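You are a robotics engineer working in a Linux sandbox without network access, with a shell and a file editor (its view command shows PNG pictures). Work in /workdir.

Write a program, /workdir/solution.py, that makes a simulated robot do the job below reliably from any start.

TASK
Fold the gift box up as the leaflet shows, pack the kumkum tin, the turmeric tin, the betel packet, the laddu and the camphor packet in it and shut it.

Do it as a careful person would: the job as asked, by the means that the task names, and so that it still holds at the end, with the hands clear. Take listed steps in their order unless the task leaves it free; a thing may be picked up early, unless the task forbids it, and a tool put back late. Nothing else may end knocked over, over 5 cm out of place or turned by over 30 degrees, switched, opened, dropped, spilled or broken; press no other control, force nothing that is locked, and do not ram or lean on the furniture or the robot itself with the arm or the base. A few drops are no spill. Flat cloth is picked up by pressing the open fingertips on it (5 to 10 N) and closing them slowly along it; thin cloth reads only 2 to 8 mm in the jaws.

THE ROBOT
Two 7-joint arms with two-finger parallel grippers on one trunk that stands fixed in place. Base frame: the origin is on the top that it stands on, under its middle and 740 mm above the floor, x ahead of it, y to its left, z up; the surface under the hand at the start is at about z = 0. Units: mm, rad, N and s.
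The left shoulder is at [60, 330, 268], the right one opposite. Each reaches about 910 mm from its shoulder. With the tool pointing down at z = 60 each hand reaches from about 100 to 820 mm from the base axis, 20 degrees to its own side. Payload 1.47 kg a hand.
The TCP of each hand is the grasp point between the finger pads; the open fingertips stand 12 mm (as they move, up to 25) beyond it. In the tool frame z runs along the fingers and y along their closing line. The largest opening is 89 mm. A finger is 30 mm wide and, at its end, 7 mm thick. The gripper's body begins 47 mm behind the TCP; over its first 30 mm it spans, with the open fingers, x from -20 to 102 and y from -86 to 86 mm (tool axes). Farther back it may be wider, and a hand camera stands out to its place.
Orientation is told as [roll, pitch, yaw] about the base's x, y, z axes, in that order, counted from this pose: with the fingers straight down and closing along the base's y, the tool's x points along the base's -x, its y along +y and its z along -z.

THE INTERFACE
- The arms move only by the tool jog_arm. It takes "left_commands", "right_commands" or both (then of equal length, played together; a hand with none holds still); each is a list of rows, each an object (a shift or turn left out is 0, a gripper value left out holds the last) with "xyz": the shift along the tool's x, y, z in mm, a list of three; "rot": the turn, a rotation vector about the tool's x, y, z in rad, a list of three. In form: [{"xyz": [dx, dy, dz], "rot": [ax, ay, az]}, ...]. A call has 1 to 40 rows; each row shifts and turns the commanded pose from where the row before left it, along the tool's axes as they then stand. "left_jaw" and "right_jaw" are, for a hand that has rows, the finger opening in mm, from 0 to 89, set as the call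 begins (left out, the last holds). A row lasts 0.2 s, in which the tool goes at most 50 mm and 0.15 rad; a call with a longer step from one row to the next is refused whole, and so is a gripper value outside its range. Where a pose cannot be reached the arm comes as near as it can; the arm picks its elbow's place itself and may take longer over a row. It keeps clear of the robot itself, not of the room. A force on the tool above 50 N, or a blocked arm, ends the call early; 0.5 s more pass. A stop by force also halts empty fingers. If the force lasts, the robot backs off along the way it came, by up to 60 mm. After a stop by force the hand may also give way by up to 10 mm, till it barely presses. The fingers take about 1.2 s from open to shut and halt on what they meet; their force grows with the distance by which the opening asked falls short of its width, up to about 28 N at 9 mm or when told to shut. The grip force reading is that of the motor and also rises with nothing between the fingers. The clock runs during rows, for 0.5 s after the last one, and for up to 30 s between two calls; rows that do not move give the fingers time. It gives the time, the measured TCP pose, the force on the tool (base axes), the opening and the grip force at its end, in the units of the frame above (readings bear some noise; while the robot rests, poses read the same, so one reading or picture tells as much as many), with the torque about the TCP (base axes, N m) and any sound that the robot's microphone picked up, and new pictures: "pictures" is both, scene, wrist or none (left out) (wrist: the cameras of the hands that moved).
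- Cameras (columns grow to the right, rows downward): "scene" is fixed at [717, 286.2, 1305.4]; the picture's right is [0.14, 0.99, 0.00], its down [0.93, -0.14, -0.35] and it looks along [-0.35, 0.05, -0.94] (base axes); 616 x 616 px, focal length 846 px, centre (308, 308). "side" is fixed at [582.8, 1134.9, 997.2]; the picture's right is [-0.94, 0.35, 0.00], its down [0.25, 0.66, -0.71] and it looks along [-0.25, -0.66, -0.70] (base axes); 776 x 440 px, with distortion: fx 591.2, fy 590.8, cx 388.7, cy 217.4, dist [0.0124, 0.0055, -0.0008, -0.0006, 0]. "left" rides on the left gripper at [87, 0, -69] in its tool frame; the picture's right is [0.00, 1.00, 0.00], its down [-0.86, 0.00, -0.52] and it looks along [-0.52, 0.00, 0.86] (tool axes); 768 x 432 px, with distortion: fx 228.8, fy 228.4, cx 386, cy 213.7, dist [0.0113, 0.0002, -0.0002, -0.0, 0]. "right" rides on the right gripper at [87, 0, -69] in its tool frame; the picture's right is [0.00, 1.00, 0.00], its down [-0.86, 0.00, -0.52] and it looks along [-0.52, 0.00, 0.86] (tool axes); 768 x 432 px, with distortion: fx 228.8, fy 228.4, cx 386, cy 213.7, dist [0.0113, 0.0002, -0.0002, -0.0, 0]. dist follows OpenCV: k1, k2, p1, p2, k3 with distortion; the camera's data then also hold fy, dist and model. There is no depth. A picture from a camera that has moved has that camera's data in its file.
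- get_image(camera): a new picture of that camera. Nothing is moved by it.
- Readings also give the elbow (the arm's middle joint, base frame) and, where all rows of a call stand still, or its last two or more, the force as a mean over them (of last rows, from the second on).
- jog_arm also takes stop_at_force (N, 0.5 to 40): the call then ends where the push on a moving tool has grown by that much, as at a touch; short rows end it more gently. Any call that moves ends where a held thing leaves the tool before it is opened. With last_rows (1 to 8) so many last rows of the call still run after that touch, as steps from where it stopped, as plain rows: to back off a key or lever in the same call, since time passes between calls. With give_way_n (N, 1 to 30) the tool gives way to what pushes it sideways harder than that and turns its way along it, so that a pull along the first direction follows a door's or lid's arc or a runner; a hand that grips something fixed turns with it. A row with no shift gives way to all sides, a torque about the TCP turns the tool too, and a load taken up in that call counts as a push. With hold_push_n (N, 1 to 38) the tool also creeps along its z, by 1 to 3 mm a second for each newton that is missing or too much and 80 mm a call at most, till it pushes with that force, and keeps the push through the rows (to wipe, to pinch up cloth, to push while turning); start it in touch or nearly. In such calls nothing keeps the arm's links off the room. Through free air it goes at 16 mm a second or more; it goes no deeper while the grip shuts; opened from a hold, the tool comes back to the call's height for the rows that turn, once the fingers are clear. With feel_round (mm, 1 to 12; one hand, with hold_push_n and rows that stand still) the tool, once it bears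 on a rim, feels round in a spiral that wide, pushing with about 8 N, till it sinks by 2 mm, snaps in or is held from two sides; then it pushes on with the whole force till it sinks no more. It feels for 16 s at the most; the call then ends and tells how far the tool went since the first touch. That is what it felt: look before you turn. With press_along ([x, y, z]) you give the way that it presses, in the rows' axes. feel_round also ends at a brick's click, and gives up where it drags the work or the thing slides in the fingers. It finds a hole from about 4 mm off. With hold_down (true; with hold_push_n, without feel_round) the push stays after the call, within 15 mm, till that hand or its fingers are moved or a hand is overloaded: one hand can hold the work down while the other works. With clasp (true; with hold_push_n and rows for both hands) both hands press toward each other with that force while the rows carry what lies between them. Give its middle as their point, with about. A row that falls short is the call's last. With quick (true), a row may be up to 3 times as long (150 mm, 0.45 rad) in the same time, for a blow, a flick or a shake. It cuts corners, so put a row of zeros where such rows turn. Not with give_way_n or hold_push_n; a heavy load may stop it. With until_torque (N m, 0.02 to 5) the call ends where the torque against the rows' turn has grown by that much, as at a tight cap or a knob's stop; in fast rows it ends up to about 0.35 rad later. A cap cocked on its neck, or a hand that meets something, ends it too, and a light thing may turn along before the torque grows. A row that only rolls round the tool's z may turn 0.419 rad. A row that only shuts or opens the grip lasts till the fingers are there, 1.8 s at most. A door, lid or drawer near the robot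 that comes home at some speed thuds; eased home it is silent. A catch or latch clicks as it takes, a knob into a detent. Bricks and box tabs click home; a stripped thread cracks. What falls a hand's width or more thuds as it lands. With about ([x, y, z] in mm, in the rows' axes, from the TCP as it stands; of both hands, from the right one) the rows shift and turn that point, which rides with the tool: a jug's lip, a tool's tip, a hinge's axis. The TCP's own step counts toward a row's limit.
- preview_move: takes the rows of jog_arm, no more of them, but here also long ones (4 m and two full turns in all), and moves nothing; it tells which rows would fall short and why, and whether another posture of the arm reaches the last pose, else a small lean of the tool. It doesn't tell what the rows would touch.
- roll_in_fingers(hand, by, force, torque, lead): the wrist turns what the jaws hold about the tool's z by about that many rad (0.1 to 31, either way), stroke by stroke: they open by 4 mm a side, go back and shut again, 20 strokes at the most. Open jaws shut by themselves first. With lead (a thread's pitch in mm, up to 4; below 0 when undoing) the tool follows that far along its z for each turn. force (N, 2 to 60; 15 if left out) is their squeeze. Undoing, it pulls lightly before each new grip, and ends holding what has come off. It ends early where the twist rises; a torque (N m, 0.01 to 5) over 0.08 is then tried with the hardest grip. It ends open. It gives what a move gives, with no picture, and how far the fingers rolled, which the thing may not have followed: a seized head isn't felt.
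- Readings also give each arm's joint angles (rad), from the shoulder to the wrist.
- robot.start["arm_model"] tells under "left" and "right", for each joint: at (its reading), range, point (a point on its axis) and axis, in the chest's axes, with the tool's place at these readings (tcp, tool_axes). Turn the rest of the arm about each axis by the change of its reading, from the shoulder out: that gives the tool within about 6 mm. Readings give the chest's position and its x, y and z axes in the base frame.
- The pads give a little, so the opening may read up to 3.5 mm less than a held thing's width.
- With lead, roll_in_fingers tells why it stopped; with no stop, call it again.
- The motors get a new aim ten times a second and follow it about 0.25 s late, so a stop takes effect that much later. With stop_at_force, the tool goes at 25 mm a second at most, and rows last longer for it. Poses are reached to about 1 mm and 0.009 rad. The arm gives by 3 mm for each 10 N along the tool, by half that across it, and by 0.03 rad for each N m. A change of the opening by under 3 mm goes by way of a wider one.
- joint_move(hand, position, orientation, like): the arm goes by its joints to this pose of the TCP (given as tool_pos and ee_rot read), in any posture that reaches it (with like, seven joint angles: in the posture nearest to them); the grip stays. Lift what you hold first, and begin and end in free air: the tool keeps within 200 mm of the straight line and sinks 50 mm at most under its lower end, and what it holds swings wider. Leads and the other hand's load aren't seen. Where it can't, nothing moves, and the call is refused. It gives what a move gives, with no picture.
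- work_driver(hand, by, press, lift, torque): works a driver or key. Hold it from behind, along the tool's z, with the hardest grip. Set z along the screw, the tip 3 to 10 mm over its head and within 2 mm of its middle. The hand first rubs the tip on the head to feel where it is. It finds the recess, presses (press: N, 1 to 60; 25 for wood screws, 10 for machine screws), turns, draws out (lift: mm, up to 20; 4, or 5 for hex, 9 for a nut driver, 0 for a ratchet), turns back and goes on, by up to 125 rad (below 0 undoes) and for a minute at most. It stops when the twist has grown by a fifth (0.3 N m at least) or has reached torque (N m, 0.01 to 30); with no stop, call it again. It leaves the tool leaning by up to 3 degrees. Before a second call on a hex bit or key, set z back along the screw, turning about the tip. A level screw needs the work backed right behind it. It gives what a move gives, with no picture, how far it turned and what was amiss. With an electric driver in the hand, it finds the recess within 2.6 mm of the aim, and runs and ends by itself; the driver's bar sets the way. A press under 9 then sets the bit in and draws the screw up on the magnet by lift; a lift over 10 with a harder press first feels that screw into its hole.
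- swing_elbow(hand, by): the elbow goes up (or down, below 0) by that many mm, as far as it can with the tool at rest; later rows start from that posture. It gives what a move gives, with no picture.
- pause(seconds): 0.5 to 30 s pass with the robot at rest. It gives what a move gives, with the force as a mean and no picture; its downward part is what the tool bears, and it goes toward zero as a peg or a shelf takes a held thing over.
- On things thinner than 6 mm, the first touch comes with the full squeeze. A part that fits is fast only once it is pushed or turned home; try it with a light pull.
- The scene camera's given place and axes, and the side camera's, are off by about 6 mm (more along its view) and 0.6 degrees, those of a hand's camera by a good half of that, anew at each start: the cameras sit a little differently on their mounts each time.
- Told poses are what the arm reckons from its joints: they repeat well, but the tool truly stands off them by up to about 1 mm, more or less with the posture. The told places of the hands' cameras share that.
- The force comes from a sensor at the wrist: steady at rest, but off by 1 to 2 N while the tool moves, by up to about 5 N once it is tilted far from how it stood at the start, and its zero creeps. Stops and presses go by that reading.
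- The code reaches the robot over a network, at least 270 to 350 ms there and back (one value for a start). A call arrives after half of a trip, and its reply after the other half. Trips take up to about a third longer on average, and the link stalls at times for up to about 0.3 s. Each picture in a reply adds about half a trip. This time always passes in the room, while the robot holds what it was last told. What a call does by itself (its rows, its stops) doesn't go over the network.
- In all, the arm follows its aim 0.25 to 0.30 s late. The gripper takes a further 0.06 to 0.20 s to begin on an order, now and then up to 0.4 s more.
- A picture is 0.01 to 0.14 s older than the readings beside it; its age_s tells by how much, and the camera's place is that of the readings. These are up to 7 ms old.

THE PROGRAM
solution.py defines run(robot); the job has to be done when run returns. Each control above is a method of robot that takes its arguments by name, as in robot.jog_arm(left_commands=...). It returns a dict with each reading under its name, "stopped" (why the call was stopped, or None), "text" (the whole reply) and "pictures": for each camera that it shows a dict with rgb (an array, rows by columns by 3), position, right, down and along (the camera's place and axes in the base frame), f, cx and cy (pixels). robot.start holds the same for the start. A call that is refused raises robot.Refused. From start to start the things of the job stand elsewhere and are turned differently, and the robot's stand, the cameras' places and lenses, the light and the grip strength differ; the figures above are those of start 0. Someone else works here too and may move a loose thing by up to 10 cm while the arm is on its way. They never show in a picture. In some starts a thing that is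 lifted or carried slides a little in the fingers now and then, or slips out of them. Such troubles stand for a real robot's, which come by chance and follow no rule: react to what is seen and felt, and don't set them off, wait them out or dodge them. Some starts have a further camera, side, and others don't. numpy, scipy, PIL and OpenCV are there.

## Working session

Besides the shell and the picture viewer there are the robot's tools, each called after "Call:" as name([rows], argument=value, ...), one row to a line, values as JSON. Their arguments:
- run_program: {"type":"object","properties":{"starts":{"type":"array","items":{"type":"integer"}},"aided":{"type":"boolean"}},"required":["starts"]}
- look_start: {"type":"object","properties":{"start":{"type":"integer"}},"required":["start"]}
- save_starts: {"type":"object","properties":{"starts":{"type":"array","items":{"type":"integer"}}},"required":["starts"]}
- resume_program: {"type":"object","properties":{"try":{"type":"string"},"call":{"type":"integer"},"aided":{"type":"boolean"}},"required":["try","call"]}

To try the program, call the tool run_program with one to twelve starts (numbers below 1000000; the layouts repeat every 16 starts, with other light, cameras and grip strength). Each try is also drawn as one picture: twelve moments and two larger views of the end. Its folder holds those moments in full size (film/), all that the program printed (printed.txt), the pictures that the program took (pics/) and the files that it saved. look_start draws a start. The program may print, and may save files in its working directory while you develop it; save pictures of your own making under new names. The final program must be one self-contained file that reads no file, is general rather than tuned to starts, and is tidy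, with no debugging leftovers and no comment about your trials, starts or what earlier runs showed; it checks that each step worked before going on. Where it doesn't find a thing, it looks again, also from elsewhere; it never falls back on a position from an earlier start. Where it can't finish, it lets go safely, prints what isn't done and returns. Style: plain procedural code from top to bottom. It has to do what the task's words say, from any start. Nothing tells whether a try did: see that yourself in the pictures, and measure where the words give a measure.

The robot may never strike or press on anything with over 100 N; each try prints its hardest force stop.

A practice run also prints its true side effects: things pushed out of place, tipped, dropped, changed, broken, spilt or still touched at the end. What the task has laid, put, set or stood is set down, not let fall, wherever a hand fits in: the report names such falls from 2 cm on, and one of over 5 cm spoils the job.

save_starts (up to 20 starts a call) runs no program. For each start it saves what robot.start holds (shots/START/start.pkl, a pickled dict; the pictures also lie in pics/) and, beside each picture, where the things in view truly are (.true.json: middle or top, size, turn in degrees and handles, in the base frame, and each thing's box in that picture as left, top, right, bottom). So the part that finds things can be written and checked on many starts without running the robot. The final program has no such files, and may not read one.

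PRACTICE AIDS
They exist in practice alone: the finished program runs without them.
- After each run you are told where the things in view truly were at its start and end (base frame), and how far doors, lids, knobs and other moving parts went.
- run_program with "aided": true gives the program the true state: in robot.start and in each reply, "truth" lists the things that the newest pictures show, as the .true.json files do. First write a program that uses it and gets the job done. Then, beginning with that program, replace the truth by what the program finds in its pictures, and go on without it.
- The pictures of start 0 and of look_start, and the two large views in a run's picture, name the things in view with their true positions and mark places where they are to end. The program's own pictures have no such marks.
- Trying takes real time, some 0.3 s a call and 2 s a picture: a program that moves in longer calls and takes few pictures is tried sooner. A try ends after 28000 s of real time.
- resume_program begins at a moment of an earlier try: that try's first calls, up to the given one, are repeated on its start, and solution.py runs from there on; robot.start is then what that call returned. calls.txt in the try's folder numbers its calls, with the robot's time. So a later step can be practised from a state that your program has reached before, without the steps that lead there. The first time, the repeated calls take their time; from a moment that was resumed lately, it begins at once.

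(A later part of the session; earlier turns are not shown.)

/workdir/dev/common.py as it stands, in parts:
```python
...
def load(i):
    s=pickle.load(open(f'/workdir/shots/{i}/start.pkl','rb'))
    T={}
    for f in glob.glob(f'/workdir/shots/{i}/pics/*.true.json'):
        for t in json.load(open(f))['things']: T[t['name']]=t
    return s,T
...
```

```bash
cd /workdir; cat src/h_walls.py src/j_shut.py src/z_run.py dev2/hook.py dev2/x1.py
```

```text
# ---------------------------------------------------------------- the front wall

FRONT_REACH = 109  # from the front hinge to the free edge of the inner wall


def tip_forward_path(s):
    return [turn(X, angle, (0, -WALL_Y, 0)) @ on_side(s, -38, 1, 0, 14) for angle in np.linspace(0, 50, 8)]


def tip_forward_ways():
    return [way(hand, tip_forward_path(s)[::7], rests=[(-60, -140), (60, -140)], lifts=(-140, 140, -171, END_Y), s=s)
            for hand in HANDS for s in BOTH]


def tip_forward(choice):
    """Tips the box over its front hinge, so that the front panels are left standing off the table."""
    hand, path = choice.hand, tip_forward_path(choice.s)
    pinch_side(hand, choice.s, -38, 1, z=14)
    work(hand, path[1:], rest=10, holding=True)
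    work(hand, path[-2::-1])
    let_go(hand)
    job.folds["front"] = 24
    look(hand, doubt={"front": range(0, 41, 4)})
    if job.folds["front"] < 16:
        raise Stuck("the front wall lies flat again")


def front_ways():
    ways = []
    for s in BOTH:
        x = 60 * s
        roller = [on_front(x, s, 125, 22, 0), on_front(x, s, 7, 100, 0), on_front(x, s, -24, 20, 0, 12), on_front(x, s, -19, 25, 44, -35)]
        prop = aim((-35 * s, 35, CARD), (0, 1), 44)
        ways += [way(hand, roller, [prop] * 4, lifts=(-100, 100, -171, 0), s=s, prop=prop) for hand in HANDS]
    return ways


def roll_front(hand, s):
    """With one closed hand, raises the front wall and rolls its top and the inner wall over into the box."""
    def corner(out, z, lean=0, flank=7):
        return on_front(60 * s, s, out, z, 0, lean, flank)

    def at_edge(angle):
        below = 24 - 12 * (angle - 24) / 66
        return corner(FRONT_REACH * cos(angle) + 1.5 * sin(angle), 1.5 + FRONT_REACH * sin(angle) - below)

    def over_top(angle):
        return corner(-7 * (angle - 90) / 90 + 39 * cos(angle) + 1.5 * sin(angle), 52.5 + 42.5 * sin(angle) - 1.5 * cos(angle))

    start = np.clip(job.folds["front"], 19, 30)
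    work(hand, [raised(corner(FRONT_REACH + 12, 0), 75)], jaw=0)
    work(hand, [corner(FRONT_REACH + 12, at_edge(start)[2, 3] - fingertip(0)), at_edge(start)], pace=20)
    work(hand, [at_edge(angle) for angle in range(30, 91, 5)] + [over_top(angle) for angle in range(100, 171, 10)])
    tuck = ((-27, 54, 0), (-24, 46, 0), (-22, 36, 3), (-20, 27, 6), (-17, 21, 9), (-12, 22, 12))
    work(hand, [corner(out, z, lean, -7) for out, z, lean in tuck], pace=6)
    work(hand, [corner(-35, 30), corner(-40, 125)], pace=20)


def squeeze_front(hand, s):
    """Gathers the sprung front wall and inner wall between the fingers and presses them together."""
    def outer_pad(out, z, opening, lean=0):
        return on_front(60 * s, s, out, z, opening, lean, -opening / 2)

    work(hand, [raised(outer_pad(44, 0, 80), 125)], jaw=80)
    work(hand, [outer_pad(44, 29, 80)])
    work(hand, [outer_pad(51 * cos(angle) + 1.5, 29 + 51 * (sin(angle) - sin(51)), 80) for angle in np.linspace(51, 90, 7)], pace=8)
    work(hand, [outer_pad(1.5, 40, 80, lean) for lean in (-8, -16, -24, -32, -35)])
    work(hand, [outer_pad(1.5, 40, 60, -35), outer_pad(1.5, 41, 44, -35)], jaw=44, pace=8, rest=2)
    upright = ((1.5, 42, -27), (1.5, 42, -20), (3, 38, -17), (4, 34, -14), (7, 31, -9), (11, 29, -4), (17, 25, 0))
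    work(hand, [outer_pad(out, z, 44, lean) for out, z, lean in upright], pace=4, rest=1)
    work(hand, [outer_pad(5, 22, 26)], jaw=26, pace=3, rest=1)
    work(hand, [outer_pad(3, 9, 26)], pace=4, rest=1)
    work(hand, [outer_pad(1.5, 8, 12)], jaw=0, pace=4, rest=30)
    if reading(hand, "grip_width") > 11:
        jog(hand, [], rest=30)
    if not 6 < reading(hand, "grip_width") < 12:
        raise Stuck("the inner wall does not lie against the front wall")
    work(hand, [outer_pad(8, 8, 26)], jaw=26, rest=3)


def click_front(hand, s):
    """Presses the wall top down till the tabs are home in their slots, and tells whether they clicked."""
    work(hand, [on_front(0, s, -6, 75, 0)], jaw=0, rest=3)
    work(hand, [on_front(0, s, -6, 62, 0)])
    touch_down(hand, 14)
    clicked = False
    for _ in range(8):
        clicked |= "click" in jog(hand, [shift(-3 * Z) @ job.aims[hand]], rest=1)["text"]
        if reading(hand, "contact_force")[2] > 24:
            break
    rise(hand)
    return clicked


def fold_front(choice):
    """One hand pins the floor down while the other folds the double front wall."""
    hand, prop, s = choice.hand, OTHER[choice.hand], choice.s
    travel(hand, placed(job.spot) @ choice.keys[hand][0])
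    travel(prop, placed(job.spot) @ choice.prop, jaw=44)
    press_down(prop, choice.prop, 28)
    look(hand)
    roll_front(hand, s)
    squeeze_front(hand, s)
    job.folds.update(front=90, top=90, inner=90)
    job.folds.update({("ear", side, -1): 90 for side in BOTH})
    rise(hand)
    rise(prop)
    make_room(hand, [placed(job.spot) @ on_front(0, s)])
    if not click_front(hand, s):
        raise Stuck("the tabs did not click")
    look(hand)


# ---------------------------------------------------------------- the back wall, the lid's wings and its flap

LID_REACH, FLAP_REACH = FLAP_Y - WALL_Y, END_Y - WALL_Y  # from the back hinge to the flap's hinge and to its edge


def tip_back_path(s):
    return [turn(-X, angle, (0, WALL_Y, 0)) @ on_front(50 * s, s) for angle in np.linspace(0, 55, 8)]


def tip_back_ways():
    return [way(hand, tip_back_path(s)[::7], rests=[(-60, 200), (60, 200)], lifts=(-140, 140, -WALL_Y, END_Y), s=s)
            for hand in HANDS for s in BOTH]


def tip_back(choice):
    """Tips the tray over its back hinge, so that the lid is left standing off the table."""
    hand, path = choice.hand, tip_back_path(choice.s)
    pinch_front(hand, 50 * choice.s, choice.s)
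    work(hand, path[1:], rest=5, holding=True)
    work(hand, path[-2::-1])
    let_go(hand)
    job.folds["back"] = 15
    look(hand, doubt={"back": range(0, 31, 3)})
    if job.folds["back"] < 9:
        raise Stuck("the back wall lies flat again")


def on_flap(s, depth=55):
    """The grip on the upright lid, so deep below the flap's edge."""
    return aim((58 * s, WALL_Y, FLAP_REACH + 1.5 - depth), (s, 0), CARD)


def on_wing(s, sideways, out, ahead, z=122):
    """A closed hand beside wing s of the upright lid, its camera to the side or to the front."""
    point = (s * (WING_X + out), WALL_Y - ahead, z)
    return aim(point, (s, 0), 0, 34.4, (0, -1)) if sideways else aim(point, (0, -1), 0, 19, (0.28 * s, -0.17))


def wing_path(s, sideways, angles):
    across, along = (15, 6) if sideways else (7, 15)
    radii = np.interp(angles, (0, 60, 90, 125), (31, 33, 26, 33))
    return [on_wing(s, sideways, radius * cos(angle) + 1.5 * sin(angle) + across,
                    radius * sin(angle) - 1.5 * cos(angle) + along * np.interp(angle, (70, 110), (-1, 1)))
            for angle, radius in zip(angles, radii)]


def flap_path(s, moves):
    """The flap, held near its hinge, as the lid is laid back to each angle and the hand leans forward."""
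    hinge = np.array([0, WALL_Y, LID_REACH + 1.5])
    return [shift(LID_REACH * np.array([0, cos(angle), sin(angle) - 1])) @ turn(X, lean, hinge) @ on_flap(s, 33) for angle, lean in moves]


def lid_ways():
    ways = []
    for s in BOTH:
        tray, lifter = on_front(-50 * s, -s), [aim((58 * s, y, z), (s, 0)) for y, z in ((280, 25), (240, 100), (10, 190))]
        for first, second in lattice((0, 1), (0, 1)):
            pairs = [(tray, pose) for pose in lifter] + [(pose, on_flap(s)) for pose in wing_path(-s, first, (0, 170))]
            pairs += [(on_flap(-s, -50), on_flap(s))] + [(on_flap(-s), pose) for pose in wing_path(s, second, (0, 170))]
            pairs += [(flap_path(-s, [(22, 48)])[0], on_front(50 * s, s))]
            ways += [way(hand, *zip(*pairs), lifts=(-140, 140, 0, END_Y), s=s, sideways=(first, second)) for hand in HANDS]
    return ways


def raise_lid(hand, s):
    """Catches the flap's edge with one finger, swings the back wall and lid upright, and takes hold of the lid."""
    def at_edge(angle, below, gap=0):
        return aim((58 * s, WALL_Y + FLAP_REACH * cos(angle) + gap - 25, 1.5 + FLAP_REACH * sin(angle) - below), (s, 0), 50)

    start = np.clip(job.folds["back"], 12, 45)
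    travel(hand, placed(job.spot) @ at_edge(start, 30, 12), jaw=50)
    work(hand, [at_edge(start, 30, 12)], pace=30)
    work(hand, [at_edge(angle, np.interp(angle, (start, 60), (30, 20)), -1) for angle in np.linspace(start, 98, 16)], rest=3)
    job.folds.update(back=90)
    work(hand, [at_edge(90, 22), at_edge(90, 52)])
    pinch(hand, [on_flap(s)], "the lid")


def fold_wing(hand, s, sideways):
    """Sweeps a wing of the upright lid round to the front and well past square."""
    behind = shift((2 * s, 26 if sideways else 16, 0)) @ wing_path(s, sideways, [0])[0]
    travel(hand, placed(job.spot) @ behind, jaw=0)
    work(hand, [behind])
    work(hand, wing_path(s, sideways, [*np.linspace(0, 90, 7), *np.linspace(100, 170, 6)]), rest=16)
    work(hand, [*wing_path(s, sideways, [120]), on_wing(s, sideways, 35, 45), on_wing(s, sideways, 40, 70, 250)])
    job.folds["wing", s] = 97


def fold_lid(choice):
    """Raises the back wall and, with one hand always holding the lid, folds its wings and flap in."""
    first, second, s = choice.hand, OTHER[choice.hand], choice.s
    pinch_front(first, -50 * s, -s)
    raise_lid(second, s)
    jog(first, [], jaw=36, rest=2)
    fold_wing(first, -s, choice.sideways[0])
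    travel(first, placed(job.spot) @ on_flap(-s), jaw=36)
    work(first, [on_flap(-s)])
    pinch(first, [], "the lid")
    let_go(second, 30)
    fold_wing(second, s, choice.sideways[1])
    travel(second, placed(job.spot) @ on_front(50 * s, s, 8), jaw=50)
    pinch_front(second, 50 * s, s, 8, 50)
    jog(first, [], jaw=14, rest=2)
    work(first, [on_flap(-s, 33)])
    pinch(first, [], "the flap")
    work(first, flap_path(-s, [*np.linspace((90, 0), (25, 15), 8), *np.linspace((25, 15), (22, 48), 5)]), rest=7, holding=True)
    work(first, flap_path(-s, np.linspace((22, 48), (45, 15), 6)))
    jog(first, [], jaw=30, rest=2)
    jog(first, [job.aims[first] @ shift(-60 * Z)])
    job.folds.update(back=37, lid=8, flap=58)
    rise(first)
    let_go(second, 36)
    look(first, second, doubt={"back": range(20, 71, 5), "flap": (0, 30, 58, 80), **{("wing", side): (0, 45, 97) for side in BOTH}})
    if min(job.folds["wing", side] for side in BOTH) < 75 or job.folds["flap"] < 35:
        raise Stuck("the lid's wings and flap did not stay in")


# ---------------------------------------------------------------- shutting the lid

def from_behind(y, z, lean=20):
    """A closed hand whose front edge is at (y, z), leaning back."""
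    return aim((0, y, z), (0, 1), 0, lean, (0, 1), -15)


def from_ahead(y, z, lean=0):
    """A closed hand whose back edge is at (y, z), leaning forward."""
    return aim((0, y, z), (0, -1), 0, lean, (0, -1), -15)


def behind_lid(angle, gap=0):
    return from_behind(WALL_Y + LID_REACH * cos(angle) + 2 + gap - 22 * sin(20), 1.5 + LID_REACH * sin(angle) - 22 * cos(20))


def over_lid(angle, reach=52):
    """On the lid, so far from its hinge, when it is open by this angle."""
    return from_behind(WALL_Y - reach * cos(angle) + 1.5 * sin(angle), 52.5 + reach * sin(angle) + 1.5 * cos(angle), min(20, angle - 8))


def shut_ways():
    backstop = from_ahead(-66, 40, 22)
    return [way(hand, [behind_lid(42, 20), behind_lid(70), over_lid(82), over_lid(27), over_lid(15)],
                [backstop] * 4 + [from_ahead(-50, 58)], lifts=(-100, 100, 0, FLAP_Y)) for hand in HANDS]


def shut_lid(choice):
    """One hand brings the lid over and down; the other keeps the tray from sliding, then tucks the flap in."""
    hand, helper = choice.hand, OTHER[choice.hand]
    hinge = carried(panel_poses(job.folds)["lid"], [(0, FLAP_Y, CARD / 2)])[0]
    start = np.clip(np.degrees(np.arctan2(hinge[2], hinge[1] - WALL_Y)) - 2, 25, 65)
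    travel(hand, placed(job.spot) @ behind_lid(start, 20), jaw=0)
    work(hand, [behind_lid(start, 20)])
    travel(helper, placed(job.spot) @ from_ahead(-74, 40, 22), jaw=0)
    work(helper, [from_ahead(-74, 40, 22), from_ahead(-66, 40, 22)], pace=30)
    work(hand, [behind_lid(angle) for angle in np.linspace(start, 70, 6)])
    work(hand, [from_behind(WALL_Y + reach * cos(angle) + 1.5, 1.5 + reach * sin(angle)) for angle, reach in np.linspace((72, 146), (92, 110), 6)])
    work(hand, [over_lid(angle, reach) for angle, reach in np.linspace((82, 57), (62, 54), 4)])
    work(hand, [over_lid(angle) for angle in np.linspace(58, 27, 10)])
    work(helper, [from_ahead(-88, 48, 15), from_ahead(-92, 80)])
    work(helper, [from_ahead(-39 - 42 * cos(angle) - 1.5 * sin(angle), 98 - 42 * sin(angle)) for angle in (29, 36, 43, 50, 58, 66, 72, 77)], pace=4)
    work(hand, [over_lid(angle) for angle in (25, 21, 18, 15)], rest=1)
    work(helper, [from_ahead(-75, 62), from_ahead(-90, 140)])
    work(hand, [over_lid(angle) for angle in (10, 5, 0, -4)], pace=3, rest=5)
    job.folds.update(back=90, lid=90, flap=90)
    rise(hand)
    look(helper, doubt={"lid": range(30, 91, 5)})
    if job.folds["lid"] < 80:
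        raise Stuck("the lid did not stay shut")


# ---------------------------------------------------------------- the job

def recover():
    """After a step has failed: frees and lifts the hands."""
    for hand in HANDS:
        job.aims[hand] = measured(hand)
        try:
            if job.aims[hand][2, 3] < travel_height():
                let_go(hand, max(reading(hand, "grip_width"), 30) if reading(hand, "grip_width") > 0.3 else 0)
        except (Stuck, job.robot.Refused):
            continue


def do(step, ways, later=(), tries=3):
    """Does a step in one of its ways, and tries again if it fails."""
    for left in range(tries, 0, -1):
        try:
            return step(prepare(ways, later))
        except Stuck as trouble:
            if left == 1:
                raise
            print(f"Trying again, as {trouble}.")
            recover()


def fold_box():
    for _ in range(6):
        flat = [s for s in BOTH if job.folds["side", s] < 15]
        low = [s for s in BOTH if 15 <= job.folds["side", s] < 72]
        if low:
            do(crease_side, crease_ways(low), [lift_ways([s]) for s in flat] + [front_ways()])
        elif flat:
            do(lift_side, lift_ways(flat), [crease_ways([s]) for s in flat] + [front_ways()] * (len(flat) == 1))
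    ears = [name for name in HINGES if name[0] == "ear"]
    for _ in range(6):
        if out := [ear for ear in ears if job.folds[ear] < 60]:
            do(fold_ear, ear_ways(out), [ear_ways([ear]) for ear in out] + [front_ways()])
    do(tip_forward, tip_forward_ways(), [front_ways()])
    do(fold_front, front_ways(), tries=1)
    do(tip_back, tip_back_ways(), [lid_ways()])
    do(fold_lid, lid_ways(), [shut_ways()], tries=1)


def run(robot):
    job.robot, job.readings = robot, dict(robot.start)
    job.aims = {hand: measured(hand) for hand in HANDS}
    job.mounts, job.mount_weight, job.untried_cameras = np.zeros(len(MOUNT_SPREAD)), np.diag(MOUNT_SPREAD ** -2.0), set(HANDS)
    job.spot, job.folds = None, dict.fromkeys(HINGES, 0.0)
    try:
        survey()
        fold_box()
        do(shut_lid, shut_ways(), tries=1)
    except Stuck as trouble:
        print(f"Not done: {trouble}.")
        recover()


# ======== development hook
import pickle, time, sys, traceback, os
np.set_printoptions(precision=1, suppress=True, linewidth=220)
DEV = SimpleNamespace(n=0, pic=0, truth={}, seen=set(), looks=[], verbose=True, t=0)
TN = {"front": "front wall", "top": "wall top", "inner": "inner wall", "back": "back wall", "lid": "lid", "flap": "lid flap"}
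for s_ in BOTH:
    w_ = "right" if s_ > 0 else "left"
    TN["side", s_], TN["wing", s_] = w_ + " side", w_ + " lid wing"
    for t_ in BOTH:
        TN["ear", s_, t_] = w_ + (" back" if t_ > 0 else " front") + " ear"
def short(n): return n[:2] if isinstance(n, str) else n[0][0] + "".join("+" if v > 0 else "-" for v in n[1:])
def dev_truth(r):
    t = r.get("truth")
    if t:
        for x in (t["things"] if isinstance(t, dict) else t):
            DEV.truth[x["name"]] = x; DEV.seen.add(x["name"])
class Spy:
    def __init__(s, robot): s.r, s.start, s.Refused = robot, robot.start, robot.Refused; dev_truth(robot.start)
    def __getattr__(s, name):
        def call(**k):
            DEV.n += 1
            try: r = getattr(s.r, name)(**k)
            except s.Refused as e:
                print(DEV.n, "REFUSED", name, str(e)[:200]); raise
            dev_truth(r); DEV.t = r.get("time_s", DEV.t)
            if name in ("jog_arm", "joint_move"):
                h = k.get("hand") or ("left" if "left_commands" in k else "right")
                P = shift(r[h + "_tool_pos"]); P[:3, :3] = Rotation.from_euler("xyz", r[h + "_ee_rot"]).as_matrix() @ UPRIGHT
                B = np.linalg.inv(placed(job.spot)) if job.spot is not None else np.eye(4); w = r[h + "_grip_width"]
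                extra = [l[:110] for l in r["text"].split("\n") if "heard" in l or "reach" in l or "would" in l]
                fr = [f.name for f in traceback.extract_stack()[:-1] if f.name not in ("jog", "work", "call", "<module>")][-2:]
                print(" ", DEV.n, "%.0fs" % DEV.t, h[0], "/".join(fr), "tip", (B @ P @ [0, 0, fingertip(w), 1])[:3], "F", B[:3, :3] @ r[h + "_contact_force"], "w", w, "g", r[h + "_gripper_force"], (r["stopped"] or "")[:60], *extra)
            return r
        return call
_look, _locate, _prepare, _move_box, _run, _map_room, _plan_move = look, locate, prepare, move_box, run, map_room, plan_move
def true_state():
    g = DEV.truth.get("gift box")
    if not g: return None, {}
    return np.array([*g["centre"][:2], g["yaw"]]), {n: DEV.truth["gift box " + v]["now"] for n, v in TN.items() if "gift box " + v in DEV.seen}
def locate(pictures, doubt):
    t0 = time.process_time(); fit = _locate(pictures, doubt); ts, tf = true_state()
    DEV.looks.append(dict(pictures=[{k: (cv2.imencode(".png", v)[1] if k == "rgb" else v) for k, v in p.items() if k not in ("red", "green", "yellow", "light")} for p in pictures],
                          doubt=doubt, spot=job.spot, folds=dict(job.folds), mounts=job.mounts, weight=job.mount_weight, truth=(ts, tf), n=DEV.n, things=dict(DEV.truth)))
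    if fit is not None:
        err = "" if ts is None else "err %s" % np.append((fit.spot[:2] - ts[:2]) @ placed(ts)[:2, :2], wrap(fit.spot[2] - ts[2]))
        print("LOOK", DEV.n, [p["name"][0] for p in pictures], fit.spot, err, "share %.2f hits %d cpu %.1f" % (fit.share, fit.hits, time.process_time() - t0),
              " ".join("%s=%.0f" % (short(n), v) + ("/%.0f" % tf[n] if n in tf else "") for n, v in fit.folds.items() if abs(v) > 3 or abs(tf.get(n, 0)) > 3))
    DEV.seen = set()
    return fit
def plan_move(ways, later, grips, lift):
    t0 = time.process_time(); g, route, room = _plan_move(ways, later, grips, lift)
    print("PLAN lift", lift, "room %.0f cpu %.1f" % (room, time.process_time() - t0), g and (g.hand, g.at, getattr(g, "s", 0), getattr(g, "facing", 0), len(route), route[0], route[-1]))
    return g, route, room
def prepare(ways, later=()):
    state = {k: v for k, v in vars(job).items() if k not in ("robot", "readings")}
    pickle.dump(state, open("state_%d.pkl" % DEV.n, "wb")); print("STATE", DEV.n, "%.0fs" % DEV.t, traceback.extract_stack()[-3].line[:60] if traceback.extract_stack()[-3].line else "")
    c = _prepare(ways, later)
    print("WAY", DEV.n, "room %.0f" % way_leeway(c, job.spot[None])[0], {k: v for k, v in vars(c).items() if k not in ("keys", "rests", "lifts", "prop")})
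    return c
def map_room(*a):
    print("ROOM", *a); _map_room(*a)
def run(robot):
    try: (main if "main" in globals() else _run)(Spy(robot))
    finally: pickle.dump(DEV.looks, open("looks.pkl", "wb")); print("END", DEV.n, "%.0fs" % DEV.t)
def restore(robot, state):
    vars(job).update(pickle.loads(state)); job.robot = robot
    job.readings = dict(robot.start) if "left_tool_pos" in robot.start else robot.pause(seconds=0.5)
def main(robot):
    global crease_side
    keep = crease_side
    def crease_side(c):
        if min(job.folds["side", s] for s in BOTH) > 15: raise Done
        keep(c)
    try: _run(robot)
    except Done: pass
class Done(Exception): pass
```

```bash
cd /workdir; for s in 6 12 0; do echo "=== $s"; cut -c1-200 runs/079_start$s/printed.txt | head -120; done
```

```text
=== 6
LOOK 0 ['s', 'l', 'r'] [589.2 464.4 232.7] err [-3.3  0.3 -0.3] share 0.97 hits 356 cpu 2.5 
ROOM [458.7 807.1  35. ] 45.0 [435.7 211.1  29. ] [589.2 464.4 232.7]
STATE 0 0s do(lift_side, lift_ways(flat), [crease_ways([s]) for s in fl
  1 10s l travel/swing tip [-113.9    0.6  121.2] F [-0.  -0.3 -0.2] w 88.9 g 0.0 
  3 13s l try_camera/swing tip [-113.7   -0.   121.5] F [-0.2 -0.5 -0.2] w 88.9 g 0.0 
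  5 18s l try_camera/swing tip [-113.5    0.3  121.6] F [-0.1  0.   0.1] w 88.9 g 0.1 
  7 22s l try_camera/swing tip [-113.7    0.5  121.7] F [-0.2 -0.2  0. ] w 88.9 g 0.0 
LOOK 8 ['l', 'l', 'l', 's'] [587.3 461.9 232.7] err [-0.1  0.4 -0.3] share 0.91 hits 315 cpu 0.4 
LOOK 10 ['s', 'l'] [587.7 461.9 232.7] err [-0.3  0.6 -0.3] share 0.94 hits 157 cpu 0.4 
WAY 10 room 38 {'hand': 'left', 'dislike': 0.0, 's': -1, 'y': 0, 'facing': 1}
  11 25s l lift_side/prise_side tip [-116.7    0.1  121.5] F [-0.2 -0.2  0.1] w 88.9 g 0.0 
  12 26s l prise_side/press_down tip [-112.7    0.5    6.2] F [-0.   0.2  0.4] w 88.9 g 0.0 
  13 28s l press_down/touch_down tip [-112.7    0.3    2.4] F [-0.3 -0.1  0.3] w 88.9 g 0.0 stopped in row 5 (left hand): the force on the tool changed 
  14 30s l prise_side/press_down tip [-114.3    0.4    1.7] F [ 1.  -1.6  6.8] w 89.3 g 1.2 
  15 31s l prise_side/press_down tip [-115.     0.6    1.6] F [ 2.4 -2.  11.9] w 89.7 g 1.7 
  16 32s l prise_side/press_down tip [-115.1    0.5    1.6] F [ 2.3 -3.2 13.7] w 89.7 g 1.4 
  17 34s l lift_side/prise_side tip [-116.2    0.5    1.8] F [-3.1 -1.2 15. ] w 77.6 g 13.9 
  18 37s l lift_side/prise_side tip [-106.8    1.1    8.5] F [-0.4 -0.4  1. ] w 73.3 g 0.1 stopped in row 8 (left hand): the held thing left the tool; 
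  19 39s l lift_side/prise_side tip [-105.1    1.4    4.3] F [0.7 0.4 2.6] w 74.1 g 0.9 
  20 40s l lift_side/prise_side tip [-112.2   -0.6   29.2] F [0.  0.1 0.1] w 88.9 g 0.0 
LOOK 22 ['s', 'l'] [591.3 466.3 232.6] err [-0.4  0.  -0.4] share 0.81 hits 116 cpu 0.2 s-=0/6
  23 43s l lift_side/prise_side tip [-106.    -0.4   29. ] F [-0.4 -0.  -0.1] w 88.9 g 0.0 
  24 45s l prise_side/press_down tip [-112.2    0.8    6.3] F [-0.2 -0.2  0. ] w 88.9 g 0.1 
  25 47s l press_down/touch_down tip [-112.9    1.1    2.3] F [ 0.7 -0.3  1.3] w 88.9 g 0.1 stopped in row 8 (left hand): the force on the tool changed 
  26 49s l prise_side/press_down tip [-114.     1.     1.6] F [ 1.6 -1.7  8.6] w 89.3 g 0.2 
  27 50s l prise_side/press_down tip [-114.7    1.1    1.6] F [ 2.7 -2.5 11.7] w 89.7 g 1.0 
  28 51s l prise_side/press_down tip [-114.7    1.1    1.7] F [ 3.1 -2.9 14.2] w 89.7 g 1.0 
  29 53s l lift_side/prise_side tip [-114.4    1.6    1.9] F [-0.6 -0.9 15. ] w 77.2 g 12.0 
  30 55s l lift_side/prise_side tip [-110.6    1.7   13.1] F [-2.9  1.2  9.5] w 76.0 g 8.2 
  31 58s l lift_side/prise_side tip [-111.6   -0.1   28.4] F [-0.1  0.2  0.2] w 88.9 g 0.0 
LOOK 33 ['s', 'l'] [590.6 465.8 232.5] err [-0.2  0.6 -0.5] share 0.64 hits 123 cpu 2.4 s-=0/12
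  34 62s l lift_side/prise_side tip [-112.4   -0.1   28.3] F [-0.1 -0.1  0. ] w 88.9 g 0.1 
  35 64s l prise_side/press_down tip [-111.6   -0.2    5.5] F [-0.3 -0.2 -0.1] w 88.9 g 0.0 
  36 66s l press_down/touch_down tip [-112.9   -0.1    2. ] F [ 0.7 -0.4  1.3] w 88.9 g 0.1 stopped in row 6 (left hand): the force on the tool changed 
  37 68s l prise_side/press_down tip [-113.7    0.     1.7] F [ 1.5 -1.9  8.3] w 89.3 g 0.5 
  38 69s l prise_side/press_down tip [-114.4    0.     1.7] F [ 2.7 -2.7 11.8] w 89.7 g 1.6 
  39 70s l prise_side/press_down tip [-114.5    0.1    1.6] F [ 2.5 -3.3 14.5] w 89.7 g 1.6 
  40 72s l lift_side/prise_side tip [-115.9    0.7    1.8] F [-4.  -0.3 14.8] w 76.8 g 10.4 
  41 74s l lift_side/prise_side tip [-110.1    0.8   12.1] F [-2.7  0.1  8.6] w 75.7 g 7.3 
  42 77s l lift_side/prise_side tip [-111.7   -0.2   28.6] F [-0.4 -0.  -0.3] w 88.9 g 0.1 
LOOK 44 ['s', 'l'] [589.6 465.  232.4] err [-0.4  0.5 -0.6] share 0.62 hits 115 cpu 2.3 s-=0/16
  45 81s l lift_side/gather_side tip [-125.1   -0.2   18.8] F [-0.5  0.1  0. ] w 63.6 g 0.0 
  46 82s l lift_side/gather_side tip [-126.4    0.4    2.7] F [ 3.3 -2.9 12.9] w 65.5 g 5.2 
  47 85s l lift_side/gather_side tip [-131.9    1.8    7.6] F [-4.8  0.6 15.4] w 34.7 g 21.3 
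  48 87s l lift_side/gather_side tip [-127.7    0.9   21.4] F [-0.2 -0.6  8.6] w 16.8 g 24.7 
  49 89s l do/lift_side tip [-110.7    1.2   38.7] F [ 2.3 -1.  11.7] w 14.0 g 19.7 
  50 92s l do/lift_side tip [-106.5    1.1   45.1] F [-0.2 -0.2 -1. ] w 69.8 g 0.0 
Trying again, as the left hand stopped short: out of reach.
  51 94s l recover/let_go tip [-106.4    1.1   45.1] F [-0.3 -0.5 -0.8] w 69.8 g 0.1 
  52 95s l let_go/rise tip [-104.8    0.2  108.4] F [-0.5 -0.2 -0.6] w 69.8 g 0.1 
STATE 52 95s do(lift_side, lift_ways(flat), [crease_ways([s]) for s in fl
  53 96s l travel/rise tip [-105.2   -0.1  117.7] F [-0.1  0.  -0.8] w 69.8 g 0.0 
  54 98s l travel/swing tip [-113.   -24.5  115.1] F [0.1 0.4 0.2] w 69.8 g 0.0 
LOOK 56 ['s', 'l'] [587.2 457.9 233.9] err [-0.   0.3 -0.1] share 0.89 hits 128 cpu 0.3 s-=0/54
WAY 56 room 50 {'hand': 'left', 'dislike': 5.0, 's': -1, 'y': -25, 'facing': 1}
  57 101s l lift_side/prise_side tip [-121.4  -23.6  122.3] F [ 0.1 -0.2  0. ] w 88.9 g 0.1 
  58 102s l prise_side/press_down tip [-112.6  -24.2    6.3] F [-0.1 -0.3  0.2] w 88.9 g 0.1 
  59 104s l press_down/touch_down tip [-113.   -24.     2.2] F [ 0.6 -0.3  1.2] w 88.9 g 0.6 stopped in row 6 (left hand): the force on the tool changed 
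  60 106s l prise_side/press_down tip [-113.8  -24.3    2. ] F [ 2.4 -1.4  8.5] w 89.3 g 0.3 
  61 108s l prise_side/press_down tip [-114.5  -24.2    2. ] F [ 3.3 -2.9 13. ] w 89.7 g 1.2 
  62 109s l lift_side/prise_side tip [-114.2  -23.8    1.7] F [-1.8 -0.1 14. ] w 75.7 g 7.5 
  63 111s l lift_side/prise_side tip [-106.7  -24.8    7.2] F [-0.3  1.   2.5] w 74.1 g 1.4 
  64 113s l lift_side/prise_side tip [-111.9  -26.3   29.4] F [-0.2 -0.2 -0.5] w 88.9 g 0.0 
LOOK 66 ['s', 'l'] [591.4 464.3 233.8] err [-0.5  0.2 -0.2] share 0.80 hits 105 cpu 0.2 s-=0/54
  67 115s l lift_side/prise_side tip [-104.3  -25.8   29.7] F [-0.1 -0.3 -0.4] w 88.9 g 0.1 
  68 117s l prise_side/press_down tip [-111.9  -26.1    4.8] F [ 0.3 -0.2 -0.7] w 88.9 g 0.1 
  69 119s l press_down/touch_down tip [-112.6  -25.7    2.4] F [ 0.5 -0.6  1.5] w 89.3 g 0.2 stopped in row 6 (left hand): the force on the tool changed 
  70 120s l prise_side/press_down tip [-113.8  -25.4    1.7] F [ 1.3 -1.6  8.5] w 89.3 g 0.8 
  71 122s l prise_side/press_down tip [-114.3  -25.4    1.8] F [ 1.4 -1.9 11.4] w 89.7 g 1.2 
  72 123s l prise_side/press_down tip [-114.4  -25.4    1.7] F [ 2.9 -2.7 14.5] w 89.7 g 1.6 
  73 125s l lift_side/prise_side tip [-114.2  -24.8    1.7] F [ 1.7 -3.7 17.9] w 76.0 g 8.8 
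  74 127s l lift_side/prise_side tip [-106.5  -24.1    6. ] F [-0.2  0.6  2.5] w 74.5 g 1.6 
  75 129s l lift_side/prise_side tip [-112.2  -25.3   30. ] F [0.  0.  0.1] w 88.9 g 0.2 
LOOK 77 ['s', 'l'] [597.  470.3 233.7] err [-0.9  0.6 -0.3] share 0.81 hits 105 cpu 0.2 s-=0/54
  78 131s l lift_side/prise_side tip [-103.9  -26.4   29.9] F [ 0.1 -0.2  0. ] w 88.9 g 0.1 
  79 133s l prise_side/press_down tip [-111.5  -26.1    5.4] F [ 0.1 -0.4 -0.4] w 88.9 g 0.0 
  80 135s l press_down/touch_down tip [-112.1  -25.     2.5] F [ 0.2 -0.1  0.6] w 88.9 g 0.1 stopped in row 6 (left hand): the force on the tool changed 
  81 136s l prise_side/press_down tip [-113.5  -25.     1.8] F [ 0.7 -1.2  6.8] w 89.3 g 1.0 
  82 138s l prise_side/press_down tip [-114.4  -25.2    1.8] F [ 2.1 -2.3 13. ] w 89.7 g 0.7 
  83 139s l lift_side/prise_side tip [-113.8  -24.2    1.6] F [ 2.2 -3.  16.6] w 75.7 g 7.6 
  84 142s l lift_side/prise_side tip [-107.1  -23.8    7. ] F [1.  1.1 2.8] w 74.5 g 1.9 
  85 143s l lift_side/prise_side tip [-112.6  -25.7   29.5] F [ 0.  -0.4 -0.1] w 88.9 g 0.0 
LOOK 87 ['s', 'l'] [602.1 476.7 233.4] err [ 0.2  0.2 -0.6] share 0.82 hits 106 cpu 0.2 s-=0/54
  88 146s l lift_side/prise_side tip [-104.   -26.    29.3] F [-0.3 -0.5  0.1] w 88.9 g 0.0 
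  89 148s l prise_side/press_down tip [-112.4  -25.     6.7] F [-0.  -0.1  0.1] w 88.9 g 0.0 
  90 150s l press_down/touch_down tip [-113.   -24.7    2.3] F [0.3 0.1 0.7] w 88.9 g 0.0 stopped in row 8 (left hand): the force on the tool changed 
  91 152s l prise_side/press_down tip [-115.4  -24.6    1.7] F [ 1.  -1.3  7.4] w 89.7 g 1.8 
  92 153s l prise_side/press_down tip [-115.9  -24.6    1.5] F [ 2.1 -2.1 12.3] w 89.7 g 1.5 
  93 154s l lift_side/prise_side tip [-114.2  -24.2    2. ] F [ 0.9 -2.2 15.2] w 75.3 g 6.5 
  94 157s l lift_side/prise_side tip [-107.3  -24.2    7.2] F [0.4 0.5 2.9] w 74.5 g 1.3 
  95 159s l lift_side/prise_side tip [-112.2  -26.1   28.5] F [0.  0.1 0. ] w 88.9 g 0.0 
LOOK 97 ['s', 'l'] [606.1 481.6 233.2] err [0.2 0.3 0.2] share 0.80 hits 105 cpu 0.3 s-=0/54
  98 162s l lift_side/gather_side tip [-124.6  -26.2   18.1] F [-0.1 -0.3 -0.1] w 62.8 g 0.0 
  99 163s l lift_side/gather_side tip [-126.3  -24.9    2.4] F [ 3.  -1.8 11.9] w 64.4 g 4.3 
  100 165s l lift_side/gather_side tip [-125.9  -21.6    3.5] F [ 5.6  0.4 14. ] w 3.1 g 25.3 
  101 167s l lift_side/gather_side tip [-125.6  -25.7   14. ] F [ 0.1 -0.4 -0.2] w 2.7 g 25.1 
  102 169s l lift_side/let_go tip [-125.4  -25.5   26.2] F [ 0.3 -0.2 -0.2] w 88.9 g 0.2 
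  103 171s l let_go/rise tip [-126.2  -26.1  119.9] F [-0.1 -0.2 -0.1] w 88.9 g 0.1 
LOOK 105 ['s', 'l'] [612.6 489.9 233.7] err [-0.2  0.5 -0.3] share 0.89 hits 127 cpu 0.3 s-=0/54
  106 173s l lift_side/prise_side tip [-116.   -25.2  119.7] F [ 0.1 -0.4 -0.5] w 88.9 g 0.1 
  107 175s l prise_side/press_down tip [-111.5  -26.1    3.9] F [ 0.1 -0.2  0.2] w 88.9 g 0.1 
  108 177s l press_down/touch_down tip [-111.9  -25.8    2.5] F [-0.7 -0.1  1.4] w 88.9 g 0.8 stopped in row 5 (left hand): the force on the tool changed 
  109 178s l prise_side/press_down tip [-113.8  -25.5    2. ] F [-1.  -0.8  6.4] w 89.7 g 1.3 
  110 180s l prise_side/press_down tip [-114.2  -25.5    1.7] F [ 1.8 -2.6 11.6] w 89.7 g 1.2 
  111 181s l prise_side/press_down tip [-114.7  -25.5    1.6] F [ 2.2 -2.8 13.1] w 89.7 g 1.6 
  112 182s l lift_side/prise_side tip [-115.6  -24.9    1.7] F [-0.7 -2.9 16.7] w 76.0 g 7.6 
  113 185s l lift_side/prise_side tip [-107.8  -23.9    5.1] F [-0.4  0.6  2.7] w 74.5 g 1.0 
  114 186s l lift_side/prise_side tip [-112.7  -24.7   29.5] F [-0.  -0.5  0.1] w 88.5 g 0.1 
LOOK 116 ['s', 'l'] [617.9 496.7 233.3] err [-0.3  0.9 -0.7] share 0.82 hits 109 cpu 0.3 s-=0/54
  117 189s l lift_side/gather_side tip [-126.1  -24.8   19.7] F [ 0.2 -0.1  0.1] w 63.6 g 0.0 
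  118 190s l lift_side/gather_side tip [-127.3  -24.1    2.2] F [ 3.  -2.3 12.6] w 65.1 g 4.3 
  119 192s l lift_side/gather_side tip [-126.1  -21.3    3.4] F [ 6.2 -0.5 14.5] w 3.1 g 13.9 
  120 194s l lift_side/gather_side tip [-125.7  -25.5   14.7] F [ 0.4  0.  -0.2] w 2.7 g 25.1 
  121 196s l lift_side/let_go tip [-125.6  -24.5   27.8] F [ 0.1 -0.2 -0.4] w 88.9 g 0.0 
  122 198s l let_go/rise tip [-127.2  -25.2  122.1] F [ 0.2 -0.1  0.1] w 88.9 g 0.1 
LOOK 124 ['s', 'l'] [624.  505.5 233.6] err [-0.2  1.1 -0.4] share 0.89 hits 129 cpu 0.3 s-=0/54
  125 200s l lift_side/prise_side tip [-116.6  -24.1  121.4] F [-0.1 -0.1  0.2] w 88.9 g 0.0 
  126 202s l prise_side/press_down tip [-112.6  -24.7    6.5] F [-0.1 -0.3  0.5] w 88.9 g 0.0 
  127 204s l press_down/touch_down tip [-112.6  -24.8    2.8] F [ 0.5 -0.4  1.9] w 88.9 g 0.4 stopped in row 6 (left hand): the force on the tool changed 
  128 205s l prise_side/press_down tip [-114.2  -24.7    1.8] F [ 0.6 -0.9  6.6] w 89.7 g 1.5 
=== 12
LOOK 0 ['s', 'l', 'r'] [244.9 404.7 228.8] err [-2.1 -3.2 -0.2] share 0.95 hits 208 cpu 1.9 
ROOM [506.7  13.7 227. ] 225.0 [573.7 458.8   3. ] [244.9 404.7 228.8]
STATE 0 0s do(lift_side, lift_ways(flat), [crease_ways([s]) for s in fl
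  1 7s r travel/swing tip [362.4 450.9 317.5] F [0.3 0.3 0.1] w 88.7 g 0.1 
  2 9s l travel/swing tip [-113.6   -0.   121.4] F [ 0.1  0.2 -0.2] w 88.7 g 0.0 
  4 12s l try_camera/swing tip [-113.6   -0.1  121.2] F [ 0.2  0.3 -0.1] w 88.7 g 0.0 
  6 16s l try_camera/swing tip [-113.4    0.1  121.3] F [-0.   0.4  0. ] w 88.7 g 0.0 
  8 20s l try_camera/swing tip [-113.1   -0.1  121.7] F [0.  0.4 0. ] w 88.7 g 0.0 
LOOK 9 ['l', 'l', 'l', 's'] [244.7 400.2 228.7] err [ 1.4 -0.5 -0.3] share 0.91 hits 297 cpu 0.5 
LOOK 11 ['s', 'l'] [245.1 400.3 228.7] err [ 1.1 -0.2 -0.3] share 0.87 hits 144 cpu 0.4 
WAY 11 room 37 {'hand': 'left', 'dislike': 0.0, 's': -1, 'y': 0, 'facing': -1}
  12 24s l lift_side/prise_side tip [-116.5   -3.3  121.8] F [ 0.2  0.1 -0.2] w 88.7 g 0.1 
  13 25s l prise_side/press_down tip [-111.9    0.3    5.6] F [0.1 0.2 0. ] w 88.7 g 0.1 
  14 27s l press_down/touch_down tip [-112.9    0.3    1.9] F [0.9 0.2 1.2] w 88.7 g 0.0 stopped in row 7 (left hand): the force on the tool changed 
  15 29s l prise_side/press_down tip [-114.9    0.1    1.3] F [ 2.8 -0.1 14.5] w 89.6 g 1.2 
  16 31s l lift_side/prise_side tip [-115.2    0.5    1.1] F [-0.5 -1.6 19. ] w 74.7 g 10.3 
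  17 34s l lift_side/prise_side tip [-107.7   -0.8    9.7] F [-0.2  1.1  1.7] w 73.5 g 0.2 stopped in row 6 (left hand): the held thing left the tool; 
  18 35s l lift_side/prise_side tip [-106.1    0.3    7.9] F [ 1.4 -0.5  3.2] w 74.4 g 1.2 
  19 38s l lift_side/prise_side tip [-111.8    0.2   29.3] F [0.2 0.1 0.1] w 88.7 g 0.1 
LOOK 21 ['s', 'l'] [245.1 398.8 228.6] err [ 0.7 -0.6 -0.4] share 0.81 hits 101 cpu 0.4 
  22 40s l lift_side/prise_side tip [-113.    -1.2   29.2] F [0.1 0.2 0. ] w 88.7 g 0.1 
  23 42s l prise_side/press_down tip [-112.3   -0.     5.1] F [0.1 0.3 0. ] w 88.7 g 0.1 
  24 44s l press_down/touch_down tip [-112.6    0.3    1.7] F [0.8 0.3 0.8] w 88.7 g 0.2 stopped in row 6 (left hand): the force on the tool changed 
  25 45s l prise_side/press_down tip [-114.2    0.5    1.3] F [ 1.5 -1.1 12.4] w 89.3 g 0.5 
  26 48s l lift_side/prise_side tip [-116.5    0.6    1.5] F [-5.5 -2.6 14.7] w 75.3 g 11.3 
  27 50s l lift_side/prise_side tip [-106.5    0.2    8.2] F [-0.6  0.5  1.7] w 73.2 g 0.1 stopped in row 8 (left hand): the held thing left the tool; 
  28 52s l lift_side/prise_side tip [-106.     0.2    7.5] F [0.6 0.5 2.9] w 73.2 g 0.3 
  29 54s l lift_side/prise_side tip [-112.7    0.    29.9] F [0.1 0.5 0.1] w 88.7 g 0.1 
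LOOK 31 ['s', 'l'] [238.4 391.8 228.4] err [ 0.6 -0.3 -0.6] share 0.76 hits 97 cpu 0.5 s-=-0/6
  32 57s l lift_side/prise_side tip [-122.4   -0.    29.8] F [0.1 0.5 0.1] w 88.7 g 0.1 
  33 58s l prise_side/press_down tip [-112.3   -0.5    5.9] F [0.2 0.4 0.5] w 88.7 g 0.0 
  34 60s l press_down/touch_down tip [-111.9    0.2    2.1] F [0.5 0.2 0.3] w 88.7 g 0.1 stopped in row 5 (left hand): the force on the tool changed 
  35 62s l prise_side/press_down tip [-113.9    0.2    1.2] F [ 2.2 -0.5 12.2] w 89.6 g 2.0 
  36 64s l lift_side/prise_side tip [-117.1    0.7    1.3] F [-3.  -1.2 16.1] w 75.3 g 10.7 
  37 66s l lift_side/prise_side tip [-111.6   -0.     9.4] F [ 0.2 -0.4  2.3] w 73.2 g 0.0 stopped in row 7 (left hand): the held thing left the tool; 
  38 68s l lift_side/prise_side tip [-106.7    0.4    8.9] F [-0.8  0.2  1.9] w 73.5 g 0.1 
  39 70s l lift_side/prise_side tip [-111.8    0.2   30.1] F [ 0.   0.4 -0.4] w 88.7 g 0.0 
LOOK 41 ['s', 'l'] [239.4 394.6 228.1] err [-1.5 -0.8  0.1] share 0.81 hits 102 cpu 0.3 s-=-0/10
  42 73s l lift_side/prise_side tip [-109.1    0.6   30. ] F [0.1 0.3 0. ] w 88.7 g 0.0 
  43 74s l prise_side/press_down tip [-112.     0.5    6. ] F [-0.   0.5  0. ] w 88.7 g 0.0 
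  44 76s l press_down/touch_down tip [-112.1   -0.3    1.9] F [0.7 0.4 1.4] w 88.7 g 0.2 stopped in row 6 (left hand): the force on the tool changed 
  45 78s l prise_side/press_down tip [-114.1   -0.2    1. ] F [ 2.  -2.8 12.9] w 89.6 g 1.7 
  46 80s l lift_side/prise_side tip [-115.2    0.6    1. ] F [ 0.7 -3.7 21.8] w 74.7 g 11.7 
  47 82s l lift_side/prise_side tip [-108.4    0.9   10. ] F [ 1.3 -1.4  4.3] w 77.2 g 0.4 stopped in row 7 (left hand): the held thing left the tool; 
  48 84s l lift_side/prise_side tip [-106.1   -0.6    8.1] F [ 1.4 -0.1  3.5] w 74.1 g 1.1 
  49 87s l lift_side/prise_side tip [-112.1   -0.2   30.7] F [ 0.4  0.2 -0.1] w 88.7 g 0.1 
LOOK 51 ['s', 'l'] [241.  395.3 228.1] err [-1.  -0.9  0.1] share 0.77 hits 109 cpu 0.3 s-=0/11
  52 89s l lift_side/gather_side tip [-126.2   -0.2   21.3] F [0.4 0.2 0. ] w 63.5 g 0.1 
  53 91s l lift_side/gather_side tip [-125.9   -0.1    2. ] F [ 2.7 -0.9 10. ] w 64.8 g 3.6 
  54 93s l lift_side/gather_side tip [-132.     0.4    5.6] F [-4.  -3.8 17.8] w 35.6 g 23.4 
  55 95s l lift_side/gather_side tip [-126.6    0.    18.6] F [-0.4 -0.3  5.8] w 16.1 g 27.5 
  56 98s l do/lift_side tip [-113.6   -1.8   35.8] F [ 0.2 -3.3 11.7] w 14.3 g 27.8  left hand out of reach, approached as far as the arm can: row 5 (row 5: joint 4, 7 at its end (1 is at the sho
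  57 102s l do/lift_side tip [-109.1   -1.4   43.1] F [0.4 0.3 0.1] w 69.8 g 0.1 
Trying again, as the left hand stopped short: out of reach.
  58 103s l recover/let_go tip [-109.1   -1.4   43.1] F [0.4 0.4 0. ] w 69.8 g 0.0 
  59 104s l let_go/rise tip [-108.9   -0.9   63.1] F [ 0.2  0.2 -0.1] w 69.8 g 0.1  left hand out of reach, approached as far as the arm can: row 1 (row 1: the arm would meet the robot's body; s
STATE 59 104s do(lift_side, lift_ways(flat), [crease_ways([s]) for s in fl
  60 105s l travel/rise tip [-108.9   -0.7   63.1] F [ 0.4  0.1 -0.1] w 69.8 g 0.1  left hand out of reach, approached as far as the arm can: row 1 (row 1: the arm would meet the robot's body; s
Trying again, as the left hand stopped short: out of reach.
  61 106s l recover/let_go tip [-108.9   -0.7   63.1] F [ 0.3  0.1 -0.1] w 69.8 g 0.1 
  62 108s l let_go/rise tip [-108.9   -0.7   63.1] F [ 0.4  0.1 -0.2] w 69.8 g 0.0  left hand out of reach, approached as far as the arm can: row 1 (row 1: the arm would meet the robot's body; s
STATE 62 108s do(lift_side, lift_ways(flat), [crease_ways([s]) for s in fl
  63 109s l travel/rise tip [-108.9   -0.7   63.1] F [0.5 0.2 0. ] w 69.8 g 0.0  left hand out of reach, approached as far as the arm can: row 1 (row 1: the arm would meet the robot's body; s
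Not done: the left hand stopped short: out of reach.
  64 110s l recover/let_go tip [-108.9   -0.7   63.1] F [0.4 0.1 0. ] w 69.8 g 0.2 
  65 111s l let_go/rise tip [-108.9   -0.7   63.1] F [0.4 0.1 0. ] w 69.8 g 0.0  left hand out of reach, approached as far as the arm can: row 1 (row 1: the arm would meet the robot's body; s
END 65 111s
=== 0
LOOK 0 ['s', 'l', 'r'] [176.7 237.8 228. ] err [0.5 2.7 0. ] share 0.95 hits 192 cpu 2.5 
ROOM [455.9 -33.6 228. ] 225.0 [499.  388.2 123. ] [176.7 237.8 228. ]
STATE 0 0s do(lift_side, lift_ways(flat), [crease_ways([s]) for s in fl
PLAN lift 0 room 25 cpu 1.0 ('right', 'floor', 0, 0, 3, array([176.7, 237.8, 228. ]), array([146.7, 207.8, 228. ]))
  1 8s l travel/swing tip [-304.3  -46.4  317.3] F [ 0.5 -0.4 -0.2] w 88.8 g 0.1 
2 REFUSED joint_move it found no way there; nothing moved
  3 16s r travel/swing tip [-12.   31.7 129.2] F [0.2 0.4 0.1] w 88.8 g 0.1  right hand out of reach, approached as far as the arm can: row 34 (row 34: the arm would meet the other arm; s
Trying again, as the right hand stopped short: out of reach.
STATE 3 16s do(lift_side, lift_ways(flat), [crease_ways([s]) for s in fl
PLAN lift 0 room 25 cpu 0.9 ('right', 'floor', 0, 0, 3, array([176.7, 237.8, 228. ]), array([146.7, 207.8, 228. ]))
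  4 18s l travel/swing tip [-304.2  -46.6  317.9] F [ 0.1 -0.2  0.1] w 88.8 g 0.0 
5 REFUSED joint_move it found no way there; nothing moved
  6 21s r travel/swing tip [-12.1  31.7 129.4] F [-0.1  0.3  0.2] w 88.8 g 0.1 
Trying again, as the right hand stopped short: out of reach.
STATE 6 21s do(lift_side, lift_ways(flat), [crease_ways([s]) for s in fl
PLAN lift 0 room 25 cpu 0.9 ('right', 'floor', 0, 0, 3, array([176.7, 237.8, 228. ]), array([146.7, 207.8, 228. ]))
  7 24s l travel/swing tip [-304.2  -46.6  317.9] F [-0.  -0.1  0. ] w 88.8 g 0.0 
8 REFUSED joint_move it found no way there; nothing moved
  9 27s r travel/swing tip [-12.1  31.7 129.4] F [0.  0.3 0.3] w 88.8 g 0.1 
Not done: the right hand stopped short: out of reach.
END 9 27s
```

```bash
cd /workdir; grep -l preview dev/*.py runs/*/printed.txt 2>/dev/null | head -20; python3 - <<'E'
import pickle,numpy as np
s=pickle.load(open('shots/0/start.pkl','rb'))
m=s['arm_model']
for h in ('left','right'):
    print(h, m[h].keys() if isinstance(m[h],dict) else type(m[h]))
    js=m[h]['joints'] if 'joints' in m[h] else m[h]
    for j in js: print(j)
E
sed -n 50,62p runs/079_start12/calls.txt | cut -c1-300; grep -n "out of reach" runs/079_start12/printed.txt | head -3 | cut -c1-420
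```

```text
dev/e8.py
left dict_keys(['at', 'range', 'point', 'axis', 'slides', 'tcp', 'tool_axes'])
at
range
point
axis
slides
tcp
tool_axes
right dict_keys(['at', 'range', 'point', 'axis', 'slides', 'tcp', 'tool_axes'])
at
range
point
axis
slides
tcp
tool_axes
50 87.0 s get_image
51 87.5 s get_image
52 89.4 s jog_arm
53 90.7 s jog_arm
54 92.8 s jog_arm
55 94.9 s jog_arm
56 98.2 s jog_arm
57 101.5 s jog_arm
58 102.8 s jog_arm
59 104.0 s jog_arm
60 105.2 s jog_arm
61 106.5 s jog_arm
62 107.6 s jog_arm
52:  56 98s l do/lift_side tip [-113.6   -1.8   35.8] F [ 0.2 -3.3 11.7] w 14.3 g 27.8  left hand out of reach, approached as far as the arm can: row 5 (row 5: joint 4, 7 at its end (1 is at the sho
54:Trying again, as the left hand stopped short: out of reach.
56:  59 104s l let_go/rise tip [-108.9   -0.9   63.1] F [ 0.2  0.2 -0.1] w 69.8 g 0.1  left hand out of reach, approached as far as the arm can: row 1 (row 1: the arm would meet the robot's body; s
```

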